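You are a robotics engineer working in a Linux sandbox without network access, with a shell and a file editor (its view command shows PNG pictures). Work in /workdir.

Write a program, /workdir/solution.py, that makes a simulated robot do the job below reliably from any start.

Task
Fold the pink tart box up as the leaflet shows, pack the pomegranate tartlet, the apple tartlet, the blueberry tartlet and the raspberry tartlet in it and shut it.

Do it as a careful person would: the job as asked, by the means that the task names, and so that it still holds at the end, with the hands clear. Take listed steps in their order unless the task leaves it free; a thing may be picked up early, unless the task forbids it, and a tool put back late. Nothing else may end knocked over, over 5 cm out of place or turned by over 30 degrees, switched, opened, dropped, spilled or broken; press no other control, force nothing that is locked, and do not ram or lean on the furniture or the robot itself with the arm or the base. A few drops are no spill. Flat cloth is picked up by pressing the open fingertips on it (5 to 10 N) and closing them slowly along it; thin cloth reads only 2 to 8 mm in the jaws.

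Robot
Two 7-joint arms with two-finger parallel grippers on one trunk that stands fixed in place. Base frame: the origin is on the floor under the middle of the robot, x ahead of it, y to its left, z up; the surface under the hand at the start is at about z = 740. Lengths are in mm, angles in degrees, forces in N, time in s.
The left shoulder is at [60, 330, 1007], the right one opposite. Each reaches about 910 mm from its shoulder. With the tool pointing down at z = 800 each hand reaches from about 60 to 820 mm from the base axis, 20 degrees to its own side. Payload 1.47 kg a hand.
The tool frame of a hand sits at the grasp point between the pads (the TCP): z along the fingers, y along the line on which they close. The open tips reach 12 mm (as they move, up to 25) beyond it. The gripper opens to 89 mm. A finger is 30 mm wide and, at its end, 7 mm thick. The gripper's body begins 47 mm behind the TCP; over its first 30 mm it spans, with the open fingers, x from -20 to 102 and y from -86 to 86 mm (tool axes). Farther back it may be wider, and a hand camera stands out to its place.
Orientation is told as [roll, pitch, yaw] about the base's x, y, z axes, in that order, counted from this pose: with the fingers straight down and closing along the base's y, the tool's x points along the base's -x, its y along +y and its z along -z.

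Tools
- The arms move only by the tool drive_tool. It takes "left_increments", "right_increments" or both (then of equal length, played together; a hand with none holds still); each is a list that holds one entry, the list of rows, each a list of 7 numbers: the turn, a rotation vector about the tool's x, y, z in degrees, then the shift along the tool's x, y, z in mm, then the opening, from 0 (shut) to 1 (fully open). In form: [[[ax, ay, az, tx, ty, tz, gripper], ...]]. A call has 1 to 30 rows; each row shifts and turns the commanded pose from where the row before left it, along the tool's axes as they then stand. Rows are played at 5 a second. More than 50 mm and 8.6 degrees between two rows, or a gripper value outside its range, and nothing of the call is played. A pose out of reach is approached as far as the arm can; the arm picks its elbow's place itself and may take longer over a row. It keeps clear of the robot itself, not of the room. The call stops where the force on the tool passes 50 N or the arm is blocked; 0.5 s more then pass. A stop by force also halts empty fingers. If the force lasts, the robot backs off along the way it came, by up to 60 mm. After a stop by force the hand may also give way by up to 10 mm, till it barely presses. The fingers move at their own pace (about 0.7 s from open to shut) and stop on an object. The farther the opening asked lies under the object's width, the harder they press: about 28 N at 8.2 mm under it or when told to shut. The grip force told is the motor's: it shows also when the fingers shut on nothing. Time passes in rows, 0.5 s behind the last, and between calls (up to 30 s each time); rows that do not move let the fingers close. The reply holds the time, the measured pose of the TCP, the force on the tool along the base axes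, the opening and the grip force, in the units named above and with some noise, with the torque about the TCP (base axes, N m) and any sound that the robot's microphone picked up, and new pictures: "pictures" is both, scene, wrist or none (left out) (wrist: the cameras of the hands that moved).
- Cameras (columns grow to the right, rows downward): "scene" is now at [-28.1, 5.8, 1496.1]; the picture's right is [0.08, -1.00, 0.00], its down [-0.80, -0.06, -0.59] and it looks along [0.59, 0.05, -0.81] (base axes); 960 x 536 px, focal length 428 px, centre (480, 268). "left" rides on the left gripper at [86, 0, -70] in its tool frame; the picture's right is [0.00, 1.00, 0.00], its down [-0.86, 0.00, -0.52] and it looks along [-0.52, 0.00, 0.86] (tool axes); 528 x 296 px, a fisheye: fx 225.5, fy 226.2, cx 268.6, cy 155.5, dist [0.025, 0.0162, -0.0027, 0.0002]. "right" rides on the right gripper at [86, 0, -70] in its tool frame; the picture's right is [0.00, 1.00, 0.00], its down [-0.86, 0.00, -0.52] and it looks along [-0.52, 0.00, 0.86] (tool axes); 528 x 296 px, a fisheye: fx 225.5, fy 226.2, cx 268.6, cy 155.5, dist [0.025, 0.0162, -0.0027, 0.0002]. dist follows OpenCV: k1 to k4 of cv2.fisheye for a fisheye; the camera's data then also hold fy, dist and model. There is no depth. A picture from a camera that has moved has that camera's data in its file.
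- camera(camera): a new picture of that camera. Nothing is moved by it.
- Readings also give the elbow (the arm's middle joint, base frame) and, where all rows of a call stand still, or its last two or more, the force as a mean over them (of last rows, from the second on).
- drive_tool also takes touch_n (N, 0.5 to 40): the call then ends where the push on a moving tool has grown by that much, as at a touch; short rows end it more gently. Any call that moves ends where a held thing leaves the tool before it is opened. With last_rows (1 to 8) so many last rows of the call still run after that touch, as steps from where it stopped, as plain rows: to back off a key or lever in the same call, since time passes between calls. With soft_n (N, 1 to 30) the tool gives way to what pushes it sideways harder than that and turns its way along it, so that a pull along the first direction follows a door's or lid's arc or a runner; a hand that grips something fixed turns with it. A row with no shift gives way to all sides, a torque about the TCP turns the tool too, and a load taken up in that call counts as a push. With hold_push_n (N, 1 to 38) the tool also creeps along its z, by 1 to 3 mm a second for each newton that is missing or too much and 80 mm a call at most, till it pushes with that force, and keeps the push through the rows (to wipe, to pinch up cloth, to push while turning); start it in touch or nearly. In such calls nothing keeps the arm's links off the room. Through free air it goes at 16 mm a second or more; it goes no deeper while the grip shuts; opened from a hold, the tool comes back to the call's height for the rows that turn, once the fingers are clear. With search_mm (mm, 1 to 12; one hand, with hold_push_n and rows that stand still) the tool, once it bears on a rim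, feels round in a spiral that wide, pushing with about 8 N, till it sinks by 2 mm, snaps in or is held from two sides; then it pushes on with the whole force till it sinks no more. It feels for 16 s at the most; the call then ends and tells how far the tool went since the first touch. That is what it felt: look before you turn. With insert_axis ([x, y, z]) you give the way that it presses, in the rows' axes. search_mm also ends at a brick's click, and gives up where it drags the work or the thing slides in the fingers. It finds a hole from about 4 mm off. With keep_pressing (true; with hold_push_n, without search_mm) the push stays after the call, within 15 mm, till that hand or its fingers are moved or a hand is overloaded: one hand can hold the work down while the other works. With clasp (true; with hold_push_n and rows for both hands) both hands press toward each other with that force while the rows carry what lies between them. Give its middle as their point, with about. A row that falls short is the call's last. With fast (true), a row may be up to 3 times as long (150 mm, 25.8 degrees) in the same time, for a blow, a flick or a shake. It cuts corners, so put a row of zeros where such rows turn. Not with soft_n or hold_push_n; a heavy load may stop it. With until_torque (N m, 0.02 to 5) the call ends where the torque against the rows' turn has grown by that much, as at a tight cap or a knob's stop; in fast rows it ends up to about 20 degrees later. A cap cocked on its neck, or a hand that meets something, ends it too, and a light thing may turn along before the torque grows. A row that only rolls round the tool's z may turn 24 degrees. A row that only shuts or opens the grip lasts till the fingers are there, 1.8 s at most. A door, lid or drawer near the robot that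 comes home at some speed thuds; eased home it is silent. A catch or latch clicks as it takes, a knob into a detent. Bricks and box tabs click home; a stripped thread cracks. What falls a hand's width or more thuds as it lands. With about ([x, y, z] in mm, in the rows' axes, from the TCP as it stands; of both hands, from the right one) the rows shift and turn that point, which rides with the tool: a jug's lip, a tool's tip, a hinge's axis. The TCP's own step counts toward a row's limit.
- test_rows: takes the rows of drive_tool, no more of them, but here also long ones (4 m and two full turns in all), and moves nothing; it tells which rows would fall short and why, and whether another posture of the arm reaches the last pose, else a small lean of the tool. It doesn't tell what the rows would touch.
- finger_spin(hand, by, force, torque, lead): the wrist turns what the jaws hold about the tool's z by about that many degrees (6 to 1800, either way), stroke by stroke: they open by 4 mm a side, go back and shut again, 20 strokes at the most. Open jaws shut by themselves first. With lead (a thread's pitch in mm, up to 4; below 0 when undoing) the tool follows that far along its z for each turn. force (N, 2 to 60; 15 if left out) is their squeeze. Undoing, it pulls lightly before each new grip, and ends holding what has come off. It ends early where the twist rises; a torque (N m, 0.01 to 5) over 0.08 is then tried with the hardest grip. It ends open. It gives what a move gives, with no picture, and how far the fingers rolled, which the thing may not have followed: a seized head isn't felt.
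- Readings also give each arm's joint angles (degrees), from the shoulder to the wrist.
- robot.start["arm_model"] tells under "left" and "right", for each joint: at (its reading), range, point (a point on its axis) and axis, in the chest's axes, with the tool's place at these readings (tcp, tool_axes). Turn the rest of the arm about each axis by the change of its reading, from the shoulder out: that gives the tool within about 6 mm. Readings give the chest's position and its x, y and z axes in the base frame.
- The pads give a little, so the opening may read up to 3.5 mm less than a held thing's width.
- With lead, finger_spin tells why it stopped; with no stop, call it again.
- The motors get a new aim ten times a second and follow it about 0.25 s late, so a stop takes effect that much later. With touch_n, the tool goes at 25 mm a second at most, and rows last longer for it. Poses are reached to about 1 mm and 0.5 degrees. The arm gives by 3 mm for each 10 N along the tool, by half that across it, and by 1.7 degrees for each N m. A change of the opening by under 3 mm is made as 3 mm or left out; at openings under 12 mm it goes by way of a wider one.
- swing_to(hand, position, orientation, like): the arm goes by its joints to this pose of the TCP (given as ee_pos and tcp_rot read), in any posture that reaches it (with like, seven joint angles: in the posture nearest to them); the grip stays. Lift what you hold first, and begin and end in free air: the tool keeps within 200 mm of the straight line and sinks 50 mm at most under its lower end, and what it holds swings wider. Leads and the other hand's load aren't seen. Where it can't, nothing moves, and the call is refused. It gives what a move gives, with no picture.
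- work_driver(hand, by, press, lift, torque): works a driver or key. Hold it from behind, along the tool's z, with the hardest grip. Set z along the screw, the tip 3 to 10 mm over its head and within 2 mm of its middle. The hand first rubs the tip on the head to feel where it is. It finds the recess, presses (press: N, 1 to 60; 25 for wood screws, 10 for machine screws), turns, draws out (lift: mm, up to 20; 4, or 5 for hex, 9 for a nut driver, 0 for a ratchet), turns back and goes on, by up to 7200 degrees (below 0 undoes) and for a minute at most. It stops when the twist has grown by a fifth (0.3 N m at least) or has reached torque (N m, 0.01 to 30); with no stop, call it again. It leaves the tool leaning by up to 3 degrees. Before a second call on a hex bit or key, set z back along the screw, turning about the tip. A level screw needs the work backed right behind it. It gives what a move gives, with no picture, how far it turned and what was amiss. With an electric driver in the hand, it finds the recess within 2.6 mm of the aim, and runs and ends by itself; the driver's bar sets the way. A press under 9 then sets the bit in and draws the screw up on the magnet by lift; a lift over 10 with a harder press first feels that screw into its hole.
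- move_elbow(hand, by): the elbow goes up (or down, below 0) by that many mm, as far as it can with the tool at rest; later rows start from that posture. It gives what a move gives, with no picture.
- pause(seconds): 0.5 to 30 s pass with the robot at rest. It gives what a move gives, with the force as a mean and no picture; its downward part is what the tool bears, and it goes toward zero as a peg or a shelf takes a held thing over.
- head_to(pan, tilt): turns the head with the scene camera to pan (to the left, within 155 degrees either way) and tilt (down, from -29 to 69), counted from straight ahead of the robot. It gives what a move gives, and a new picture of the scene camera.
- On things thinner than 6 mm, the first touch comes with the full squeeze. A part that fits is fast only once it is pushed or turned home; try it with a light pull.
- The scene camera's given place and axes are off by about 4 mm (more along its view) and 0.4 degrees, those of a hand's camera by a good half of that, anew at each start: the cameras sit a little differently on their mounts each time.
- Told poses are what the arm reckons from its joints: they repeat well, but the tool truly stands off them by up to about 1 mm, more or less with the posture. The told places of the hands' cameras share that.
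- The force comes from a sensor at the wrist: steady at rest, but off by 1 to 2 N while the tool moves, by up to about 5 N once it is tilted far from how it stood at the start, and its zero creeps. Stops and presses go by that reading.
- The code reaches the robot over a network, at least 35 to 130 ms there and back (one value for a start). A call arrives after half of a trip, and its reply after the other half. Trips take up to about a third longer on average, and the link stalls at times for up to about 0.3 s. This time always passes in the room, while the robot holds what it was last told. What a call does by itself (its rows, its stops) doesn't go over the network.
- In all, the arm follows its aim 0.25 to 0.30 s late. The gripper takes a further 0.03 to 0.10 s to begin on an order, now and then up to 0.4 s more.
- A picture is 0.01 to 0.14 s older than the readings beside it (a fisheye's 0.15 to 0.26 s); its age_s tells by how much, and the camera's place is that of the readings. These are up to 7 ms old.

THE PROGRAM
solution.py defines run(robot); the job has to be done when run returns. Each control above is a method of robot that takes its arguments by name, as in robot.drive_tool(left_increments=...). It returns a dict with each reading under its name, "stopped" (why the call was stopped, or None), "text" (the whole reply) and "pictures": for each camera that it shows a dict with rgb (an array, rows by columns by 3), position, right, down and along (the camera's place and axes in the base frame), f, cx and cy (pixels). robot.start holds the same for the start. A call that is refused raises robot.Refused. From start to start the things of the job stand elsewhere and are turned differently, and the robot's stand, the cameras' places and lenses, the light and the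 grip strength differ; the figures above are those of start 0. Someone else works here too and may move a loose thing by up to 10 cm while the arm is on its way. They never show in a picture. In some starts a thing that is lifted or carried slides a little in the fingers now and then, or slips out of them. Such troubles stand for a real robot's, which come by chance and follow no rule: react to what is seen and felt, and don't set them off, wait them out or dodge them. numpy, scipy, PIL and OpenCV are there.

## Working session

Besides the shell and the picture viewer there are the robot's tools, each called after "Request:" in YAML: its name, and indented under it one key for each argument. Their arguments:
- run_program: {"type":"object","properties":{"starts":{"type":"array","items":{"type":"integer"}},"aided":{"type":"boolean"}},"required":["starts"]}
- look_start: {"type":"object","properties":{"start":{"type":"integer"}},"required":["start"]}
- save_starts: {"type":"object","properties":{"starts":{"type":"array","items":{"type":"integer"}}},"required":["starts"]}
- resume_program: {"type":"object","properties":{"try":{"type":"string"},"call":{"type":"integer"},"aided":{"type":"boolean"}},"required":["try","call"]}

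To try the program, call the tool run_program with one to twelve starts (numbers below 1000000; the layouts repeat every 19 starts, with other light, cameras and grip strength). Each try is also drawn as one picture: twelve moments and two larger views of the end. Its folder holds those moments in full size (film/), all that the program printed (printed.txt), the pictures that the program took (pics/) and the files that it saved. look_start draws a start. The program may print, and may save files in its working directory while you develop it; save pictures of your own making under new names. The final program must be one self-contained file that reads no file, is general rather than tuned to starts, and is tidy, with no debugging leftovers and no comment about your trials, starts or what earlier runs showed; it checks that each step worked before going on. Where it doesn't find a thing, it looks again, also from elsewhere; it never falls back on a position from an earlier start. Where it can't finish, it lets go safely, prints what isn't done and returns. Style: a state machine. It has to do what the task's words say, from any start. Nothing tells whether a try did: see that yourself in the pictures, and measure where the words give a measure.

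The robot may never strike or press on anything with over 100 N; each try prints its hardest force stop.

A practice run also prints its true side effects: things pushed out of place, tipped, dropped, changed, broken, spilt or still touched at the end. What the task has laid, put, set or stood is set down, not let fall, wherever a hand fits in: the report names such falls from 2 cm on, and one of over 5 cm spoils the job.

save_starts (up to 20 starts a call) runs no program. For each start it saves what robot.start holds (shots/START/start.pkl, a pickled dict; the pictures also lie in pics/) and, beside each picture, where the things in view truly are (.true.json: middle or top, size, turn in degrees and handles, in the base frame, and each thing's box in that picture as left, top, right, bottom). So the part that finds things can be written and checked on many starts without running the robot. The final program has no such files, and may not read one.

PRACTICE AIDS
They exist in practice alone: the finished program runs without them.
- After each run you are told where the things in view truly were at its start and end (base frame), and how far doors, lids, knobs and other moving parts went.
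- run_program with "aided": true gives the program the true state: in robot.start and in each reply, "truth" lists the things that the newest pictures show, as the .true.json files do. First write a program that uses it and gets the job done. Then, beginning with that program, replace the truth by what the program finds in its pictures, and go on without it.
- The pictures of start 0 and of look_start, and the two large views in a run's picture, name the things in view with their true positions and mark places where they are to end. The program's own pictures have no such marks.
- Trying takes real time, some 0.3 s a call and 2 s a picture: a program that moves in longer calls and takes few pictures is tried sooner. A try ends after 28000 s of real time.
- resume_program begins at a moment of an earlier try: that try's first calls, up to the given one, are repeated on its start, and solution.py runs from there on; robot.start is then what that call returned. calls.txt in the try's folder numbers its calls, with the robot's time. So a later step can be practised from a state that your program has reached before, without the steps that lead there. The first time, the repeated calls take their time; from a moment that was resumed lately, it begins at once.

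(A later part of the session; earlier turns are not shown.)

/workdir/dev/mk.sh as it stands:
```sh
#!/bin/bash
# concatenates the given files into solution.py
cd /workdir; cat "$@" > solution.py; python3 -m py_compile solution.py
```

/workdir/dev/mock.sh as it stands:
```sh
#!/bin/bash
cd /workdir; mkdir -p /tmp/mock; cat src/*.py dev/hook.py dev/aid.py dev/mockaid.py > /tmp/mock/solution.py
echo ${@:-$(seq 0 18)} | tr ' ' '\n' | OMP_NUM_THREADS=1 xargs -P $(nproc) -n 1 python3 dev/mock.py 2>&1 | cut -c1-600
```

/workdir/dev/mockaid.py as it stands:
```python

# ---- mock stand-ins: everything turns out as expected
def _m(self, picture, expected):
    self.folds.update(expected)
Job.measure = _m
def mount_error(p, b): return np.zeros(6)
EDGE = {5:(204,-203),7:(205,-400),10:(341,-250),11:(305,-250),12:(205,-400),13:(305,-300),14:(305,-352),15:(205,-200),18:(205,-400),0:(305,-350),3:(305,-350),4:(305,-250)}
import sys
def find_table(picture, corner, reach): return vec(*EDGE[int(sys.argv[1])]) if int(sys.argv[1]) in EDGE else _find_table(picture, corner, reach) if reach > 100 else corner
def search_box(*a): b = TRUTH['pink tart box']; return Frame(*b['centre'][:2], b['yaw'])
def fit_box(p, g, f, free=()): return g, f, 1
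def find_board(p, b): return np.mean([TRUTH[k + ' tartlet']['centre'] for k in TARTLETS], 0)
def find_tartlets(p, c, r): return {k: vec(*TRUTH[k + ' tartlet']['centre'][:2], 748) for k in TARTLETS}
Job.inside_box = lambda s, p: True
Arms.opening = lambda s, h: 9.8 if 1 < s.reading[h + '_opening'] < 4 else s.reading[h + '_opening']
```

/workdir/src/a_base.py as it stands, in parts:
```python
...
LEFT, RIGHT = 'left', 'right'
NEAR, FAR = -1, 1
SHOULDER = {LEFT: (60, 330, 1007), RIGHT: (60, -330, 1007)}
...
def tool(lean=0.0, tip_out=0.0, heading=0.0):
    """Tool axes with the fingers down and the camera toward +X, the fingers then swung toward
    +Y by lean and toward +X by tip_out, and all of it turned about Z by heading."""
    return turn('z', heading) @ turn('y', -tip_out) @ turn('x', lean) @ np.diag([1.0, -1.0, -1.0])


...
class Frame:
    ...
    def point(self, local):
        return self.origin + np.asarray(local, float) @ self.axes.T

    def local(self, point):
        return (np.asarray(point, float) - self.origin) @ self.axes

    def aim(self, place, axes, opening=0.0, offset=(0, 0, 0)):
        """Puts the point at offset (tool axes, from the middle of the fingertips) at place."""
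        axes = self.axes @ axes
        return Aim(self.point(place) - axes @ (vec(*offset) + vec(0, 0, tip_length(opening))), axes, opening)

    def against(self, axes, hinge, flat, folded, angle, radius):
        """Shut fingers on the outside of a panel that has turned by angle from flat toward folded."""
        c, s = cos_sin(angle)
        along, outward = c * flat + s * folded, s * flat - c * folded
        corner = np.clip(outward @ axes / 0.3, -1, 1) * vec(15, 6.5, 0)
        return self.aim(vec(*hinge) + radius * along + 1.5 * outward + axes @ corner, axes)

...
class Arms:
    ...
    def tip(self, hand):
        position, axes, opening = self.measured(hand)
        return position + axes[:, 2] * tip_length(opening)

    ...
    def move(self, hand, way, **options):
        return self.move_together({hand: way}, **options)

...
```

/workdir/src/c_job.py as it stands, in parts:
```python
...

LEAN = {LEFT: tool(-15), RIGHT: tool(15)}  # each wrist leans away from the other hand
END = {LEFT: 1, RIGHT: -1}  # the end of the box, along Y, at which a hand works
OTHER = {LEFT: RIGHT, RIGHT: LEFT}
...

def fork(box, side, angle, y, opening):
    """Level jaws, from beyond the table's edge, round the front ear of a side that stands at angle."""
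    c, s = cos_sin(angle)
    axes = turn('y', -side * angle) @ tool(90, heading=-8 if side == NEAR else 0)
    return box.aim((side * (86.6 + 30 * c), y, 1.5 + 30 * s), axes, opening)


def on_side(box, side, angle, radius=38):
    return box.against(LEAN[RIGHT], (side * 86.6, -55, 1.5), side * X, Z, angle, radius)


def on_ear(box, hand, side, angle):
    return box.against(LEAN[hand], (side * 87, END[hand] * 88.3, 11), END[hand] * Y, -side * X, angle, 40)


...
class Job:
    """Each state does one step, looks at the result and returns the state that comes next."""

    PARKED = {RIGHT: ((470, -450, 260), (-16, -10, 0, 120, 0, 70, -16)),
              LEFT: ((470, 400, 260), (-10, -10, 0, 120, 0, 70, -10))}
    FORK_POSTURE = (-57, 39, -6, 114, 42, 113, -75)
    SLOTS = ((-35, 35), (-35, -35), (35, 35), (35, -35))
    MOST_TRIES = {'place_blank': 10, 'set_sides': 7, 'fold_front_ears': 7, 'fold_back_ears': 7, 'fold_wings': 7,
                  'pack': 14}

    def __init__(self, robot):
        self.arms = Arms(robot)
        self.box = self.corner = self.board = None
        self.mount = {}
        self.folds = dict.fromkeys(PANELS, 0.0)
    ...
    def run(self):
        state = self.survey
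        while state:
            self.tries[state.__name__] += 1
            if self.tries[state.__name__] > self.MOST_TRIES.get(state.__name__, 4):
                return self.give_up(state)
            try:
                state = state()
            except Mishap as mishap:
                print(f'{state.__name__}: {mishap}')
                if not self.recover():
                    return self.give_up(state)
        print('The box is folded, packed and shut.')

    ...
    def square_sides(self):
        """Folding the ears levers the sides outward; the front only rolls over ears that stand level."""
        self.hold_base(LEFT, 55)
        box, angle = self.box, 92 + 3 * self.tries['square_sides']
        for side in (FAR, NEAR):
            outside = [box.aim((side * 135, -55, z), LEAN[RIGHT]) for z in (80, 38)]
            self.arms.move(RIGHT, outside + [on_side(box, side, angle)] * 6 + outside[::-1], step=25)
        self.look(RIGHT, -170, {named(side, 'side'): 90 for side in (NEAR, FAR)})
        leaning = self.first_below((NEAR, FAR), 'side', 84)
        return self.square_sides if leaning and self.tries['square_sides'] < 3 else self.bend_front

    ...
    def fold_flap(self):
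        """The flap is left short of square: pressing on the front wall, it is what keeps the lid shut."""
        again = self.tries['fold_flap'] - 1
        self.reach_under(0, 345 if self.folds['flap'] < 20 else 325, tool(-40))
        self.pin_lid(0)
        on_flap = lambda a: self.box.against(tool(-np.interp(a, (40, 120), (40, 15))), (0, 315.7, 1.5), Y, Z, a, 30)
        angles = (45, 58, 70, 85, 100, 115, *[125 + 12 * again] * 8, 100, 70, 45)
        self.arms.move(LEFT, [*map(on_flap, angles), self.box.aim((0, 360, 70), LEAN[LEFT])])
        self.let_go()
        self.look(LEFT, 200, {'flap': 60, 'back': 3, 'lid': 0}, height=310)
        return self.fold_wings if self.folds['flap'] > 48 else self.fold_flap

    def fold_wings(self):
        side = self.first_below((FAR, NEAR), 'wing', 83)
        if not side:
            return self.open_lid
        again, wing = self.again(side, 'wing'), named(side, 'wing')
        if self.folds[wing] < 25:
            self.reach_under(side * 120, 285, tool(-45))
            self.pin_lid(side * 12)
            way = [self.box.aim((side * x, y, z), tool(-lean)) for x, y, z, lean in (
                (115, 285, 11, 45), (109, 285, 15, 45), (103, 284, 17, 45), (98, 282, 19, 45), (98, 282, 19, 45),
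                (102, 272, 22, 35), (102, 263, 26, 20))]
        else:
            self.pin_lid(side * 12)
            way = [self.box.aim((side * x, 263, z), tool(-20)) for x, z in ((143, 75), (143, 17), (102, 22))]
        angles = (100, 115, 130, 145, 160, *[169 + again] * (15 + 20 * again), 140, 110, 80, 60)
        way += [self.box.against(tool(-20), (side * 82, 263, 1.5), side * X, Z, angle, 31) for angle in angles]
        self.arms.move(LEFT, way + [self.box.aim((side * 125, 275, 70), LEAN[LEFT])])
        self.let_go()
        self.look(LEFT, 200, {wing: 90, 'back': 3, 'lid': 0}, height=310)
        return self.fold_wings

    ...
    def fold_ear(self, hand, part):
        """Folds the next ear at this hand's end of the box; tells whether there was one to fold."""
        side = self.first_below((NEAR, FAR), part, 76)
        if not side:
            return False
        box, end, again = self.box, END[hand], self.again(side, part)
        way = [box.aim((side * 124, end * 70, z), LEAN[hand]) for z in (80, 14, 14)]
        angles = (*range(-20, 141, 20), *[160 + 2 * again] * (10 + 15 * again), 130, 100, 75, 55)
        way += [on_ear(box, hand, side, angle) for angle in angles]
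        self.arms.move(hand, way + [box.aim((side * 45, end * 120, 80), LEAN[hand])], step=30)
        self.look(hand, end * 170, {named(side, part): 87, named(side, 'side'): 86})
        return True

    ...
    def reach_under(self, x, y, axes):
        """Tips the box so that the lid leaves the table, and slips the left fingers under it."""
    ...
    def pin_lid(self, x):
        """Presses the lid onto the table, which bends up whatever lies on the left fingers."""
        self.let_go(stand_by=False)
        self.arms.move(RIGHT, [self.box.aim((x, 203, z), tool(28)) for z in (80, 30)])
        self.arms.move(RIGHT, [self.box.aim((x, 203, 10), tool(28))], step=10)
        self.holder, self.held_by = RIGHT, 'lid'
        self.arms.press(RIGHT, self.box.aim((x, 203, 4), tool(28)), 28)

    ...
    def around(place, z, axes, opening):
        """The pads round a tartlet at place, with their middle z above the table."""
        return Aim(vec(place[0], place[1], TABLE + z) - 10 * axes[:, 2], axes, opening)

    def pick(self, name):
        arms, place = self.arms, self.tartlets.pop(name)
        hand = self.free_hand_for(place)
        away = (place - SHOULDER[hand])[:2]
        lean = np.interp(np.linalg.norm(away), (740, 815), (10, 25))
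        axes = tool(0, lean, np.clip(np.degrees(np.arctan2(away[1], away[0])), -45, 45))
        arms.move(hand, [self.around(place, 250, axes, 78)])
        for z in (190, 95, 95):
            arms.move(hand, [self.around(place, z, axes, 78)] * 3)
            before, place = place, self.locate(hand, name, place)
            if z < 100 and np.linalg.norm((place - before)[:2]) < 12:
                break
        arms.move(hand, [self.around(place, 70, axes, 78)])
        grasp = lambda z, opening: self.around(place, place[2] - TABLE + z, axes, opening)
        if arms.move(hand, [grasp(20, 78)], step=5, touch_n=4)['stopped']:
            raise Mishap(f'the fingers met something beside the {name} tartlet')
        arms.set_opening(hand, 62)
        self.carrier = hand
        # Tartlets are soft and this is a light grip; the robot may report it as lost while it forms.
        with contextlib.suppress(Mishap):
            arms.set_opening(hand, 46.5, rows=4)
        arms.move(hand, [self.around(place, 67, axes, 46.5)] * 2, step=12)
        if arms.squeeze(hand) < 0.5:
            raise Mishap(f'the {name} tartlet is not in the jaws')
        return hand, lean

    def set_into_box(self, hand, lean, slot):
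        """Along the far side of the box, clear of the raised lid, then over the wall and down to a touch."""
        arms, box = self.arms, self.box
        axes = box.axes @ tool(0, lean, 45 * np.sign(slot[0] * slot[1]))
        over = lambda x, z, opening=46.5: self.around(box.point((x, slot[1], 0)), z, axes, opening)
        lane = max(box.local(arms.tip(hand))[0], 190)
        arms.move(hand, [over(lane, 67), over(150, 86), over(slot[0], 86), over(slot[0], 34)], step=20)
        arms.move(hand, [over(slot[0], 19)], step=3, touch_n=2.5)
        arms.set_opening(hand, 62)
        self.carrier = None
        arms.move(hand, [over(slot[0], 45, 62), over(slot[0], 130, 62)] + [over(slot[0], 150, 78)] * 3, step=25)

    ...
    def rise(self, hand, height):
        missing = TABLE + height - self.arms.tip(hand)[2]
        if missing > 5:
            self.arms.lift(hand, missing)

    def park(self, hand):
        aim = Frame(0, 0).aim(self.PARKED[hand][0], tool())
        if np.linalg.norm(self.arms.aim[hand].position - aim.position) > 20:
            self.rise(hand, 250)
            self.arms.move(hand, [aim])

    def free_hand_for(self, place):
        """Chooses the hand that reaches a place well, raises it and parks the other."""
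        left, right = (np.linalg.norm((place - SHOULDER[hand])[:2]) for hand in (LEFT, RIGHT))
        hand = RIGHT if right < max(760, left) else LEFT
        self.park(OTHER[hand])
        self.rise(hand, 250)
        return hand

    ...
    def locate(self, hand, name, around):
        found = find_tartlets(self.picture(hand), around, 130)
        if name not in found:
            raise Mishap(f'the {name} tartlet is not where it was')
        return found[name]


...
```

```bash
cd /workdir && python3 - <<'E'
s=open('src/c_job.py').read()
s=s.replace('''LEAN = {LEFT: tool(-15), RIGHT: tool(15)}  # each wrist leans away from the other hand
''','')
s=s.replace('''def fork(box''','''def leaning(hand, side=FAR):
    """Each wrist leans away from the other hand, and the right one off its shoulder when it works near it."""
    return tool(-15 * END[hand], tip_out=-11 if (hand, side) == (RIGHT, NEAR) else 0)


def fork(box''',1)
s=s.replace("box.against(LEAN[RIGHT], (side","box.against(leaning(RIGHT, side), (side").replace("box.against(LEAN[hand], (side * 87, END[hand] * 88.3, 11), END[hand] * Y, -side * X, angle, 40)","box.against(leaning(hand, side), (side * 87, END[hand] * 88.3, 12), END[hand] * Y, -side * X, angle, 40)")
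s=s.replace("LEAN[RIGHT]","leaning(RIGHT, side)").replace("LEAN[LEFT]","leaning(LEFT)")
s=s.replace("end * 70, z), LEAN[hand]","end * 70, z), leaning(hand, side)").replace("end * 120, 80), LEAN[hand]","end * 120, 80), leaning(hand, side)").replace("LEAN[hand]","leaning(hand)")
s=s.replace("SLOTS = ((-35, 35), (-35, -35), (35, 35), (35, -35))","SLOTS = ((-35, 35), (35, 35), (-35, -35), (35, -35))")
old=s[s.index("        if self.folds[wing] < 25:"):s.index("        self.arms.move(LEFT, way + [self.box.aim((side * 125, 275")]
new='''        pusher = lambda lean: tool(-lean, heading=-14 if side == NEAR else 0)
        if self.folds[wing] < 25:
            self.reach_under(side * 120, 285, pusher(45))
            entry = ((115, 285, 11, 45), (109, 285, 15, 45), (103, 284, 17, 45), (99, 282, 19, 45), (99, 282, 19, 45),
                     (103, 272, 22, 35), (103, 263, 26, 20))
        else:
            entry = ((143, 263, 75, 20), (143, 263, 17, 20), (103, 263, 22, 20))
        self.pin_lid(side * 12)
        way = [self.box.aim((side * x, y, z), pusher(lean)) for x, y, z, lean in entry]
        angles = (100, 115, 130, 145, 160, *[169 + again] * (15 + 20 * again), 140, 110, 80, 60)
        way += [self.box.against(pusher(20), (side * 82, 263, 1.5), side * X, Z, angle, 31) for angle in angles]
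'''
s=s.replace(old,new)
old=s[s.index("        away = (place - SHOULDER[hand])[:2]"):s.index("        arms.move(hand, [self.around(place, 70, axes, 78)])")]
new='''        for z in (225, 95, 95):
            lean, axes = self.reaching(hand, place, z)
            arms.move(hand, [self.around(place, z, axes, 78)] * 3)
            before, place = place, self.locate(hand, name, place)
            if z < 100 and np.linalg.norm((place - before)[:2]) < 12:
                break
'''
s=s.replace(old,new)
s=s.replace('''    def pick(self, name):''','''    def reaching(self, hand, place, z):
        """The least outward lean with which the arm reaches z above place, and the tool axes for it."""
        away = place - SHOULDER[hand]
        for lean in range(10, 35, 2):
            axes = tool(0, lean, np.clip(np.degrees(np.arctan2(away[1], away[0])), -45, 45))
            wrist = self.around(place, z, axes, 0).position - 247 * axes[:, 2]
            if np.linalg.norm(wrist - SHOULDER[hand]) < 685:
                break
        return lean, axes

    def pick(self, name):''')
s=s.replace("max(760, left)","max(700, left)").replace("self.rise(hand, 250)","self.rise(hand, 220)")
open('src/c_job.py','w').write(s)
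E
dev/mock.sh | sed 's/The box is folded, packed and shut.//' | tr -d "'" | sed 's/start_sidesR: \[0.0, [0-9., ]*\]//' | cut -c1-300
```

```text
Traceback (most recent call last):
  File "/workdir/dev/mock.py", line 46, in <module>
    r = Robot(int(sys.argv[1])); runpy.run_path(/tmp/mock/solution.py)[run](r); print(sys.argv[1], ok, round(r.t), r.n, {k[0] + k[1][0].upper(): np.round(v, 2).tolist() for k, v in r.ext.items() if v[0] > .01 or v[1] > 725 or v[2] > 174 or v[3] > 150}, open(log.txt).read().splitlines()[-2])
                                 ~~~~~~~~~~~~~~~~~~~~~~~~~~~~~~~~~~~~~~~~~~~~~~^^^
  File "/tmp/mock/solution.py", line 1183, in run
    try: _run(robot)
         ~~~~^^^^^^^
  File "/tmp/mock/solution.py", line 1086, in run
    Job(robot).run()
    ~~~~~~~~~~~~~~^^
  File "/tmp/mock/solution.py", line 564, in run
    state = state()
  File "/tmp/mock/solution.py", line 1135, in g
    return f(self)
  File "/tmp/mock/solution.py", line 660, in square_sides
    outside = [box.aim((side * 135, -55, z), leaning(RIGHT, side)) for z in (80, 38)]
                                             ^^^^^^^
UnboundLocalError: cannot access local variable leaning where it is not associated with a value
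Traceback (most recent call last):
  File "/workdir/dev/mock.py", line 46, in <module>
    r = Robot(int(sys.argv[1])); runpy.run_path(/tmp/mock/solution.py)[run](r); print(sys.argv[1], ok, round(r.t), r.n, {k[0] + k[1][0].upper(): np.round(v, 2).tolist() for k, v in r.ext.items() if v[0] > .01 or v[1] > 725 or v[2] > 174 or v[3] > 150}, open(log.txt).read().splitlines()[-2])
                                 ~~~~~~~~~~~~~~~~~~~~~~~~~~~~~~~~~~~~~~~~~~~~~~^^^
  File "/tmp/mock/solution.py", line 1183, in run
    try: _run(robot)
         ~~~~^^^^^^^
  File "/tmp/mock/solution.py", line 1086, in run
    Job(robot).run()
    ~~~~~~~~~~~~~~^^
  File "/tmp/mock/solution.py", line 564, in run
    state = state()
  File "/tmp/mock/solution.py", line 1135, in g
    return f(self)
  File "/tmp/mock/solution.py", line 660, in square_sides
    outside = [box.aim((side * 135, -55, z), leaning(RIGHT, side)) for z in (80, 38)]
                                             ^^^^^^^
UnboundLocalError: cannot access local variable leaning where it is not associated with a value
Traceback (most recent call last):
  File "/workdir/dev/mock.py", line 46, in <module>
    r = Robot(int(sys.argv[1])); runpy.run_path(/tmp/mock/solution.py)[run](r); print(sys.argv[1], ok, round(r.t), r.n, {k[0] + k[1][0].upper(): np.round(v, 2).tolist() for k, v in r.ext.items() if v[0] > .01 or v[1] > 725 or v[2] > 174 or v[3] > 150}, open(log.txt).read().splitlines()[-2])
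                                 ~~~~~~~~~~~~~~~~~~~~~~~~~~~~~~~~~~~~~~~~~~~~~~^^^
  File "/tmp/mock/solution.py", line 1183, in run
    try: _run(robot)
         ~~~~^^^^^^^
  File "/tmp/mock/solution.py", line 1086, in run
    Job(robot).run()
    ~~~~~~~~~~~~~~^^
  File "/tmp/mock/solution.py", line 564, in run
    state = state()
  File "/tmp/mock/solution.py", line 1135, in g
    return f(self)
  File "/tmp/mock/solution.py", line 660, in square_sides
    outside = [box.aim((side * 135, -55, z), leaning(RIGHT, side)) for z in (80, 38)]
                                             ^^^^^^^
UnboundLocalError: cannot access local variable leaning where it is not associated with a value
Traceback (most recent call last):
  File "/workdir/dev/mock.py", line 46, in <module>
    r = Robot(int(sys.argv[1])); runpy.run_path(/tmp/mock/solution.py)[run](r); print(sys.argv[1], ok, round(r.t), r.n, {k[0] + k[1][0].upper(): np.round(v, 2).tolist() for k, v in r.ext.items() if v[0] > .01 or v[1] > 725 or v[2] > 174 or v[3] > 150}, open(log.txt).read().splitlines()[-2])
                                 ~~~~~~~~~~~~~~~~~~~~~~~~~~~~~~~~~~~~~~~~~~~~~~^^^
  File "/tmp/mock/solution.py", line 1183, in run
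    try: _run(robot)
         ~~~~^^^^^^^
  File "/tmp/mock/solution.py", line 1086, in run
    Job(robot).run()
    ~~~~~~~~~~~~~~^^
  File "/tmp/mock/solution.py", line 564, in run
    state = state()
  File "/tmp/mock/solution.py", line 1135, in g
    return f(self)
  File "/tmp/mock/solution.py", line 660, in square_sides
    outside = [box.aim((side * 135, -55, z), leaning(RIGHT, side)) for z in (80, 38)]
                                             ^^^^^^^
UnboundLocalError: cannot access local variable leaning where it is not associated with a value
Traceback (most recent call last):
Traceback (most recent call last):
  File "/workdir/dev/mock.py", line 46, in <module>
    r = Robot(int(sys.argv[1])); runpy.run_path(/tmp/mock/solution.py)[run](r); print(sys.argv[1], ok, round(r.t), r.n, {k[0] + k[1][0].upper(): np.round(v, 2).tolist() for k, v in r.ext.items() if v[0] > .01 or v[1] > 725 or v[2] > 174 or v[3] > 150}, open(log.txt).read().splitlines()[-2])
                                 ~~~~~~~~~~~~~~~~~~~~~~~~~~~~~~~~~~~~~~~~~~~~~~^^^
  File "/tmp/mock/solution.py", line 1183, in run
    try: _run(robot)
         ~~~~^^^^^^^
  File "/tmp/mock/solution.py", line 1086, in run
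    Job(robot).run()
    ~~~~~~~~~~~~~~^^
  File "/tmp/mock/solution.py", line 564, in run
    state = state()
  File "/tmp/mock/solution.py", line 1135, in g
    return f(self)
  File "/tmp/mock/solution.py", line 660, in square_sides
    outside = [box.aim((side * 135, -55, z), leaning(RIGHT, side)) for z in (80, 38)]
                                             ^^^^^^^
UnboundLocalError: cannot access local variable leaning where it is not associated with a value
  File "/workdir/dev/mock.py", line 46, in <module>
    r = Robot(int(sys.argv[1])); runpy.run_path(/tmp/mock/solution.py)[run](r); print(sys.argv[1], ok, round(r.t), r.n, {k[0] + k[1][0].upper(): np.round(v, 2).tolist() for k, v in r.ext.items() if v[0] > .01 or v[1] > 725 or v[2] > 174 or v[3] > 150}, open(log.txt).read().splitlines()[-2])
                                 ~~~~~~~~~~~~~~~~~~~~~~~~~~~~~~~~~~~~~~~~~~~~~~^^^
  File "/tmp/mock/solution.py", line 1183, in run
    try: _run(robot)
         ~~~~^^^^^^^
  File "/tmp/mock/solution.py", line 1086, in run
    Job(robot).run()
    ~~~~~~~~~~~~~~^^
  File "/tmp/mock/solution.py", line 564, in run
    state = state()
  File "/tmp/mock/solution.py", line 1135, in g
    return f(self)
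  File "/tmp/mock/solution.py", line 660, in square_sides
    outside = [box.aim((side * 135, -55, z), leaning(RIGHT, side)) for z in (80, 38)]
                                             ^^^^^^^
UnboundLocalError: cannot access local variable leaning where it is not associated with a value
Traceback (most recent call last):
  File "/workdir/dev/mock.py", line 46, in <module>
    r = Robot(int(sys.argv[1])); runpy.run_path(/tmp/mock/solution.py)[run](r); print(sys.argv[1], ok, round(r.t), r.n, {k[0] + k[1][0].upper(): np.round(v, 2).tolist() for k, v in r.ext.items() if v[0] > .01 or v[1] > 725 or v[2] > 174 or v[3] > 150}, open(log.txt).read().splitlines()[-2])
                                 ~~~~~~~~~~~~~~~~~~~~~~~~~~~~~~~~~~~~~~~~~~~~~~^^^
  File "/tmp/mock/solution.py", line 1183, in run
    try: _run(robot)
         ~~~~^^^^^^^
  File "/tmp/mock/solution.py", line 1086, in run
    Job(robot).run()
    ~~~~~~~~~~~~~~^^
  File "/tmp/mock/solution.py", line 564, in run
    state = state()
  File "/tmp/mock/solution.py", line 1135, in g
    return f(self)
  File "/tmp/mock/solution.py", line 660, in square_sides
    outside = [box.aim((side * 135, -55, z), leaning(RIGHT, side)) for z in (80, 38)]
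                                             ^^^^^^^
UnboundLocalError: cannot access local variable leaning where it is not associated with a value
Traceback (most recent call last):
  File "/workdir/dev/mock.py", line 46, in <module>
    r = Robot(int(sys.argv[1])); runpy.run_path(/tmp/mock/solution.py)[run](r); print(sys.argv[1], ok, round(r.t), r.n, {k[0] + k[1][0].upper(): np.round(v, 2).tolist() for k, v in r.ext.items() if v[0] > .01 or v[1] > 725 or v[2] > 174 or v[3] > 150}, open(log.txt).read().splitlines()[-2])
                                 ~~~~~~~~~~~~~~~~~~~~~~~~~~~~~~~~~~~~~~~~~~~~~~^^^
  File "/tmp/mock/solution.py", line 1183, in run
    try: _run(robot)
         ~~~~^^^^^^^
  File "/tmp/mock/solution.py", line 1086, in run
    Job(robot).run()
    ~~~~~~~~~~~~~~^^
  File "/tmp/mock/solution.py", line 564, in run
    state = state()
  File "/tmp/mock/solution.py", line 1135, in g
    return f(self)
  File "/tmp/mock/solution.py", line 660, in square_sides
    outside = [box.aim((side * 135, -55, z), leaning(RIGHT, side)) for z in (80, 38)]
                                             ^^^^^^^
UnboundLocalError: cannot access local variable leaning where it is not associated with a value
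Traceback (most recent call last):
  File "/workdir/dev/mock.py", line 46, in <module>
    r = Robot(int(sys.argv[1])); runpy.run_path(/tmp/mock/solution.py)[run](r); print(sys.argv[1], ok, round(r.t), r.n, {k[0] + k[1][0].upper(): np.round(v, 2).tolist() for k, v in r.ext.items() if v[0] > .01 or v[1] > 725 or v[2] > 174 or v[3] > 150}, open(log.txt).read().splitlines()[-2])
                                 ~~~~~~~~~~~~~~~~~~~~~~~~~~~~~~~~~~~~~~~~~~~~~~^^^
  File "/tmp/mock/solution.py", line 1183, in run
    try: _run(robot)
         ~~~~^^^^^^^
  File "/tmp/mock/solution.py", line 1086, in run
    Job(robot).run()
    ~~~~~~~~~~~~~~^^
  File "/tmp/mock/solution.py", line 564, in run
    state = state()
  File "/tmp/mock/solution.py", line 1135, in g
    return f(self)
  File "/tmp/mock/solution.py", line 660, in square_sides
    outside = [box.aim((side * 135, -55, z), leaning(RIGHT, side)) for z in (80, 38)]
                                             ^^^^^^^
UnboundLocalError: cannot access local variable leaning where it is not associated with a value
Traceback (most recent call last):
  File "/workdir/dev/mock.py", line 46, in <module>
    r = Robot(int(sys.argv[1])); runpy.run_path(/tmp/mock/solution.py)[run](r); print(sys.argv[1], ok, round(r.t), r.n, {k[0] + k[1][0].upper(): np.round(v, 2).tolist() for k, v in r.ext.items() if v[0] > .01 or v[1] > 725 or v[2] > 174 or v[3] > 150}, open(log.txt).read().splitlines()[-2])
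                                 ~~~~~~~~~~~~~~~~~~~~~~~~~~~~~~~~~~~~~~~~~~~~~~^^^
  File "/tmp/mock/solution.py", line 1183, in run
    try: _run(robot)
         ~~~~^^^^^^^
  File "/tmp/mock/solution.py", line 1086, in run
    Job(robot).run()
    ~~~~~~~~~~~~~~^^
  File "/tmp/mock/solution.py", line 564, in run
    state = state()
  File "/tmp/mock/solution.py", line 1135, in g
    return f(self)
  File "/tmp/mock/solution.py", line 660, in square_sides
    outside = [box.aim((side * 135, -55, z), leaning(RIGHT, side)) for z in (80, 38)]
                                             ^^^^^^^
UnboundLocalError: cannot access local variable leaning where it is not associated with a value
Traceback (most recent call last):
  File "/workdir/dev/mock.py", line 46, in <module>
    r = Robot(int(sys.argv[1])); runpy.run_path(/tmp/mock/solution.py)[run](r); print(sys.argv[1], ok, round(r.t), r.n, {k[0] + k[1][0].upper(): np.round(v, 2).tolist() for k, v in r.ext.items() if v[0] > .01 or v[1] > 725 or v[2] > 174 or v[3] > 150}, open(log.txt).read().splitlines()[-2])
                                 ~~~~~~~~~~~~~~~~~~~~~~~~~~~~~~~~~~~~~~~~~~~~~~^^^
  File "/tmp/mock/solution.py", line 1183, in run
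    try: _run(robot)
         ~~~~^^^^^^^
  File "/tmp/mock/solution.py", line 1086, in run
    Job(robot).run()
    ~~~~~~~~~~~~~~^^
  File "/tmp/mock/solution.py", line 564, in run
    state = state()
  File "/tmp/mock/solution.py", line 1135, in g
    return f(self)
  File "/tmp/mock/solution.py", line 660, in square_sides
    outside = [box.aim((side * 135, -55, z), leaning(RIGHT, side)) for z in (80, 38)]
                                             ^^^^^^^
UnboundLocalError: cannot access local variable leaning where it is not associated with a value
Traceback (most recent call last):
  File "/workdir/dev/mock.py", line 46, in <module>
    r = Robot(int(sys.argv[1])); runpy.run_path(/tmp/mock/solution.py)[run](r); print(sys.argv[1], ok, round(r.t), r.n, {k[0] + k[1][0].upper(): np.round(v, 2).tolist() for k, v in r.ext.items() if v[0] > .01 or v[1] > 725 or v[2] > 174 or v[3] > 150}, open(log.txt).read().splitlines()[-2])
                                 ~~~~~~~~~~~~~~~~~~~~~~~~~~~~~~~~~~~~~~~~~~~~~~^^^
  File "/tmp/mock/solution.py", line 1183, in run
    try: _run(robot)
         ~~~~^^^^^^^
  File "/tmp/mock/solution.py", line 1086, in run
    Job(robot).run()
    ~~~~~~~~~~~~~~^^
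  File "/tmp/mock/solution.py", line 564, in run
    state = state()
  File "/tmp/mock/solution.py", line 1135, in g
    return f(self)
  File "/tmp/mock/solution.py", line 660, in square_sides
    outside = [box.aim((side * 135, -55, z), leaning(RIGHT, side)) for z in (80, 38)]
                                             ^^^^^^^
UnboundLocalError: cannot access local variable leaning where it is not associated with a value
Traceback (most recent call last):
  File "/workdir/dev/mock.py", line 46, in <module>
    r = Robot(int(sys.argv[1])); runpy.run_path(/tmp/mock/solution.py)[run](r); print(sys.argv[1], ok, round(r.t), r.n, {k[0] + k[1][0].upper(): np.round(v, 2).tolist() for k, v in r.ext.items() if v[0] > .01 or v[1] > 725 or v[2] > 174 or v[3] > 150}, open(log.txt).read().splitlines()[-2])
                                 ~~~~~~~~~~~~~~~~~~~~~~~~~~~~~~~~~~~~~~~~~~~~~~^^^
  File "/tmp/mock/solution.py", line 1183, in run
    try: _run(robot)
         ~~~~^^^^^^^
  File "/tmp/mock/solution.py", line 1086, in run
    Job(robot).run()
    ~~~~~~~~~~~~~~^^
  File "/tmp/mock/solution.py", line 564, in run
    state = state()
  File "/tmp/mock/solution.py", line 1135, in g
    return f(self)
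  File "/tmp/mock/solution.py", line 660, in square_sides
    outside = [box.aim((side * 135, -55, z), leaning(RIGHT, side)) for z in (80, 38)]
                                             ^^^^^^^
UnboundLocalError: cannot access local variable leaning where it is not associated with a value
Traceback (most recent call last):
  File "/workdir/dev/mock.py", line 46, in <module>
    r = Robot(int(sys.argv[1])); runpy.run_path(/tmp/mock/solution.py)[run](r); print(sys.argv[1], ok, round(r.t), r.n, {k[0] + k[1][0].upper(): np.round(v, 2).tolist() for k, v in r.ext.items() if v[0] > .01 or v[1] > 725 or v[2] > 174 or v[3] > 150}, open(log.txt).read().splitlines()[-2])
                                 ~~~~~~~~~~~~~~~~~~~~~~~~~~~~~~~~~~~~~~~~~~~~~~^^^
  File "/tmp/mock/solution.py", line 1183, in run
    try: _run(robot)
         ~~~~^^^^^^^
  File "/tmp/mock/solution.py", line 1086, in run
    Job(robot).run()
    ~~~~~~~~~~~~~~^^
  File "/tmp/mock/solution.py", line 564, in run
    state = state()
  File "/tmp/mock/solution.py", line 1135, in g
    return f(self)
  File "/tmp/mock/solution.py", line 660, in square_sides
    outside = [box.aim((side * 135, -55, z), leaning(RIGHT, side)) for z in (80, 38)]
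                                             ^^^^^^^
UnboundLocalError: cannot access local variable leaning where it is not associated with a value
Traceback (most recent call last):
  File "/workdir/dev/mock.py", line 46, in <module>
    r = Robot(int(sys.argv[1])); runpy.run_path(/tmp/mock/solution.py)[run](r); print(sys.argv[1], ok, round(r.t), r.n, {k[0] + k[1][0].upper(): np.round(v, 2).tolist() for k, v in r.ext.items() if v[0] > .01 or v[1] > 725 or v[2] > 174 or v[3] > 150}, open(log.txt).read().splitlines()[-2])
                                 ~~~~~~~~~~~~~~~~~~~~~~~~~~~~~~~~~~~~~~~~~~~~~~^^^
  File "/tmp/mock/solution.py", line 1183, in run
    try: _run(robot)
         ~~~~^^^^^^^
  File "/tmp/mock/solution.py", line 1086, in run
    Job(robot).run()
    ~~~~~~~~~~~~~~^^
  File "/tmp/mock/solution.py", line 564, in run
    state = state()
  File "/tmp/mock/solution.py", line 1135, in g
    return f(self)
  File "/tmp/mock/solution.py", line 660, in square_sides
    outside = [box.aim((side * 135, -55, z), leaning(RIGHT, side)) for z in (80, 38)]
                                             ^^^^^^^
UnboundLocalError: cannot access local variable leaning where it is not associated with a value
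Traceback (most recent call last):
  File "/workdir/dev/mock.py", line 46, in <module>
    r = Robot(int(sys.argv[1])); runpy.run_path(/tmp/mock/solution.py)[run](r); print(sys.argv[1], ok, round(r.t), r.n, {k[0] + k[1][0].upper(): np.round(v, 2).tolist() for k, v in r.ext.items() if v[0] > .01 or v[1] > 725 or v[2] > 174 or v[3] > 150}, open(log.txt).read().splitlines()[-2])
                                 ~~~~~~~~~~~~~~~~~~~~~~~~~~~~~~~~~~~~~~~~~~~~~~^^^
  File "/tmp/mock/solution.py", line 1183, in run
    try: _run(robot)
         ~~~~^^^^^^^
  File "/tmp/mock/solution.py", line 1086, in run
    Job(robot).run()
    ~~~~~~~~~~~~~~^^
  File "/tmp/mock/solution.py", line 564, in run
    state = state()
  File "/tmp/mock/solution.py", line 1135, in g
    return f(self)
  File "/tmp/mock/solution.py", line 660, in square_sides
    outside = [box.aim((side * 135, -55, z), leaning(RIGHT, side)) for z in (80, 38)]
                                             ^^^^^^^
UnboundLocalError: cannot access local variable leaning where it is not associated with a value
Traceback (most recent call last):
  File "/workdir/dev/mock.py", line 46, in <module>
    r = Robot(int(sys.argv[1])); runpy.run_path(/tmp/mock/solution.py)[run](r); print(sys.argv[1], ok, round(r.t), r.n, {k[0] + k[1][0].upper(): np.round(v, 2).tolist() for k, v in r.ext.items() if v[0] > .01 or v[1] > 725 or v[2] > 174 or v[3] > 150}, open(log.txt).read().splitlines()[-2])
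                                 ~~~~~~~~~~~~~~~~~~~~~~~~~~~~~~~~~~~~~~~~~~~~~~^^^
  File "/tmp/mock/solution.py", line 1183, in run
    try: _run(robot)
         ~~~~^^^^^^^
  File "/tmp/mock/solution.py", line 1086, in run
    Job(robot).run()
    ~~~~~~~~~~~~~~^^
  File "/tmp/mock/solution.py", line 564, in run
    state = state()
  File "/tmp/mock/solution.py", line 1135, in g
    return f(self)
  File "/tmp/mock/solution.py", line 660, in square_sides
    outside = [box.aim((side * 135, -55, z), leaning(RIGHT, side)) for z in (80, 38)]
                                             ^^^^^^^
UnboundLocalError: cannot access local variable leaning where it is not associated with a value
Traceback (most recent call last):
  File "/workdir/dev/mock.py", line 46, in <module>
    r = Robot(int(sys.argv[1])); runpy.run_path(/tmp/mock/solution.py)[run](r); print(sys.argv[1], ok, round(r.t), r.n, {k[0] + k[1][0].upper(): np.round(v, 2).tolist() for k, v in r.ext.items() if v[0] > .01 or v[1] > 725 or v[2] > 174 or v[3] > 150}, open(log.txt).read().splitlines()[-2])
                                 ~~~~~~~~~~~~~~~~~~~~~~~~~~~~~~~~~~~~~~~~~~~~~~^^^
  File "/tmp/mock/solution.py", line 1183, in run
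    try: _run(robot)
         ~~~~^^^^^^^
  File "/tmp/mock/solution.py", line 1086, in run
    Job(robot).run()
    ~~~~~~~~~~~~~~^^
  File "/tmp/mock/solution.py", line 564, in run
    state = state()
  File "/tmp/mock/solution.py", line 1135, in g
    return f(self)
  File "/tmp/mock/solution.py", line 660, in square_sides
    outside = [box.aim((side * 135, -55, z), leaning(RIGHT, side)) for z in (80, 38)]
                                             ^^^^^^^
UnboundLocalError: cannot access local variable leaning where it is not associated with a value
Traceback (most recent call last):
  File "/workdir/dev/mock.py", line 46, in <module>
    r = Robot(int(sys.argv[1])); runpy.run_path(/tmp/mock/solution.py)[run](r); print(sys.argv[1], ok, round(r.t), r.n, {k[0] + k[1][0].upper(): np.round(v, 2).tolist() for k, v in r.ext.items() if v[0] > .01 or v[1] > 725 or v[2] > 174 or v[3] > 150}, open(log.txt).read().splitlines()[-2])
                                 ~~~~~~~~~~~~~~~~~~~~~~~~~~~~~~~~~~~~~~~~~~~~~~^^^
  File "/tmp/mock/solution.py", line 1183, in run
    try: _run(robot)
         ~~~~^^^^^^^
  File "/tmp/mock/solution.py", line 1086, in run
    Job(robot).run()
    ~~~~~~~~~~~~~~^^
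  File "/tmp/mock/solution.py", line 564, in run
    state = state()
  File "/tmp/mock/solution.py", line 1135, in g
    return f(self)
  File "/tmp/mock/solution.py", line 660, in square_sides
    outside = [box.aim((side * 135, -55, z), leaning(RIGHT, side)) for z in (80, 38)]
                                             ^^^^^^^
UnboundLocalError: cannot access local variable leaning where it is not associated with a value
```

```bash
cd /workdir && sed -i 's/        leaning = self.first_below/        askew = self.first_below/; s/if leaning and self.tries/if askew and self.tries/' src/c_job.py
cat > dev/mock.sh <<'E'
#!/bin/bash
cd /workdir; mkdir -p /tmp/mock; cat src/*.py dev/hook.py dev/aid.py dev/mockaid.py > /tmp/mock/solution.py
for l in ${@:-$(seq 0 18)}; do OMP_NUM_THREADS=1 python3 dev/mock.py $l > /tmp/mock/out 2>&1 || { tail -4 /tmp/mock/out; exit; }
sed 's/The box is folded, packed and shut.//' /tmp/mock/out | tr -d "'" | sed 's/start_sidesR: \[0.0, [0-9., ]*\]//' | cut -c1-240; done
E
dev/mock.sh 0 4 5 7 10 11 15 17 18
```

```text
0 ok 550 238 {packL: [2.17, 648.9, 124.88, 98.14], shut_lidL: [2.49, 632.53, 0.0, 54.79]} 
4 ok 554 239 {, packL: [1.98, 648.82, 131.84, 107.5], shut_lidL: [2.44, 632.46, 0.0, 48.39]} 
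5 ok 550 239 {, fold_wingsL: [0.03, 393.81, 181.0, 75.16]} 
7 ok 548 238 {} 
10 ok 547 237 {packL: [2.22, 648.64, 125.01, 102.44], shut_lidL: [2.31, 632.39, 0.0, 50.9]} 
11 ok 549 237 {, packL: [2.2, 648.86, 132.64, 103.29], shut_lidL: [2.43, 632.5, 0.0, 49.71]} 
15 ok 544 237 {, fold_wingsL: [0.0, 411.84, 178.77, 74.75]} 
17 ok 549 238 {} 
18 ok 564 241 {, packL: [2.19, 647.29, 128.55, 104.17], shut_lidL: [2.59, 632.49, 0.0, 64.56]} 
```

```bash
cd /workdir && python3 - <<'E'
s=open('src/c_job.py').read()
s=s.replace('''        lane = max(box.local(arms.tip(hand))[0], 190)
        arms.move(hand, [over(lane, 67), over(150, 86), over(slot[0], 86), over(slot[0], 34)], step=20)''','''        arms.move(hand, [over(165, 67), over(135, 86), over(slot[0], 86), over(slot[0], 34)], step=20)''')
s=s.replace("self.box.aim((side * 125, 275, 70), leaning(LEFT))","self.box.aim((side * 115, 263, 75), pusher(20))")
s=s.replace("tool(-lean, heading=-14 if side == NEAR else 0)","tool(-lean, heading=lean / 4 - 28 if side == NEAR else 0)")
open('src/c_job.py','w').write(s)
E
dev/mock.sh
```

```text
0 ok 547 238 {packL: [1.9, 646.33, 124.89, 94.43], shut_lidL: [2.53, 632.53, 0.0, 48.71]} 
1 ok 545 236 {} 
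2 ok 549 239 {} 
3 ok 549 239 {} 
4 ok 551 239 {} 
5 ok 548 239 {, fold_wingsL: [0.0, 393.81, 174.43, 75.5]} 
6 ok 548 239 {} 
7 ok 546 238 {} 
8 ok 554 239 {packL: [1.91, 645.18, 125.14, 94.81], shut_lidL: [2.56, 632.41, 0.0, 51.98]} 
9 ok 551 239 {} 
10 ok 543 236 {packL: [2.2, 644.22, 125.01, 103.01], shut_lidL: [2.36, 632.39, 0.0, 44.08]} 
11 ok 547 237 {} 
12 ok 547 238 {} 
13 ok 549 239 {} 
14 ok 549 239 {} 
15 ok 542 236 {} 
16 ok 548 239 {} 
17 ok 548 238 {} 
18 ok 562 241 {, packL: [2.18, 647.47, 128.57, 102.35], shut_lidL: [2.62, 632.49, 0.0, 65.15]} 
```

```bash
cd /workdir && python3 - <<'E'
s=open('src/c_job.py').read()
s=s.replace('''        arms.move(hand, [over(165, 67), over(135, 86), over(slot[0], 86), over(slot[0], 34)], step=20)''','''        way = [self.around(box.point((x, 35, 0)), z, arms.aim[hand].axes, 46.5) for x, z in ((160, 67), (130, 86), (60, 86))]
        arms.move(hand, way + [over(86), over(86), over(34)], step=20)''')
s=s.replace("over = lambda x, z, opening=46.5: self.around(box.point((x, slot[1], 0)), z, axes, opening)","over = lambda z, opening=46.5: self.around(box.point((*slot, 0)), z, axes, opening)")
s=s.replace("over(slot[0], ","over(")
open('src/c_job.py','w').write(s)
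E
dev/mock.sh 0 8 10 18 7 && dev/mk.sh src/*.py dev/hook.py dev/aid.py
```

```text
0 ok 551 239 {} 
8 ok 558 241 {} 
10 ok 547 236 {} 
18 ok 565 241 {} 
7 ok 549 239 {} 
```

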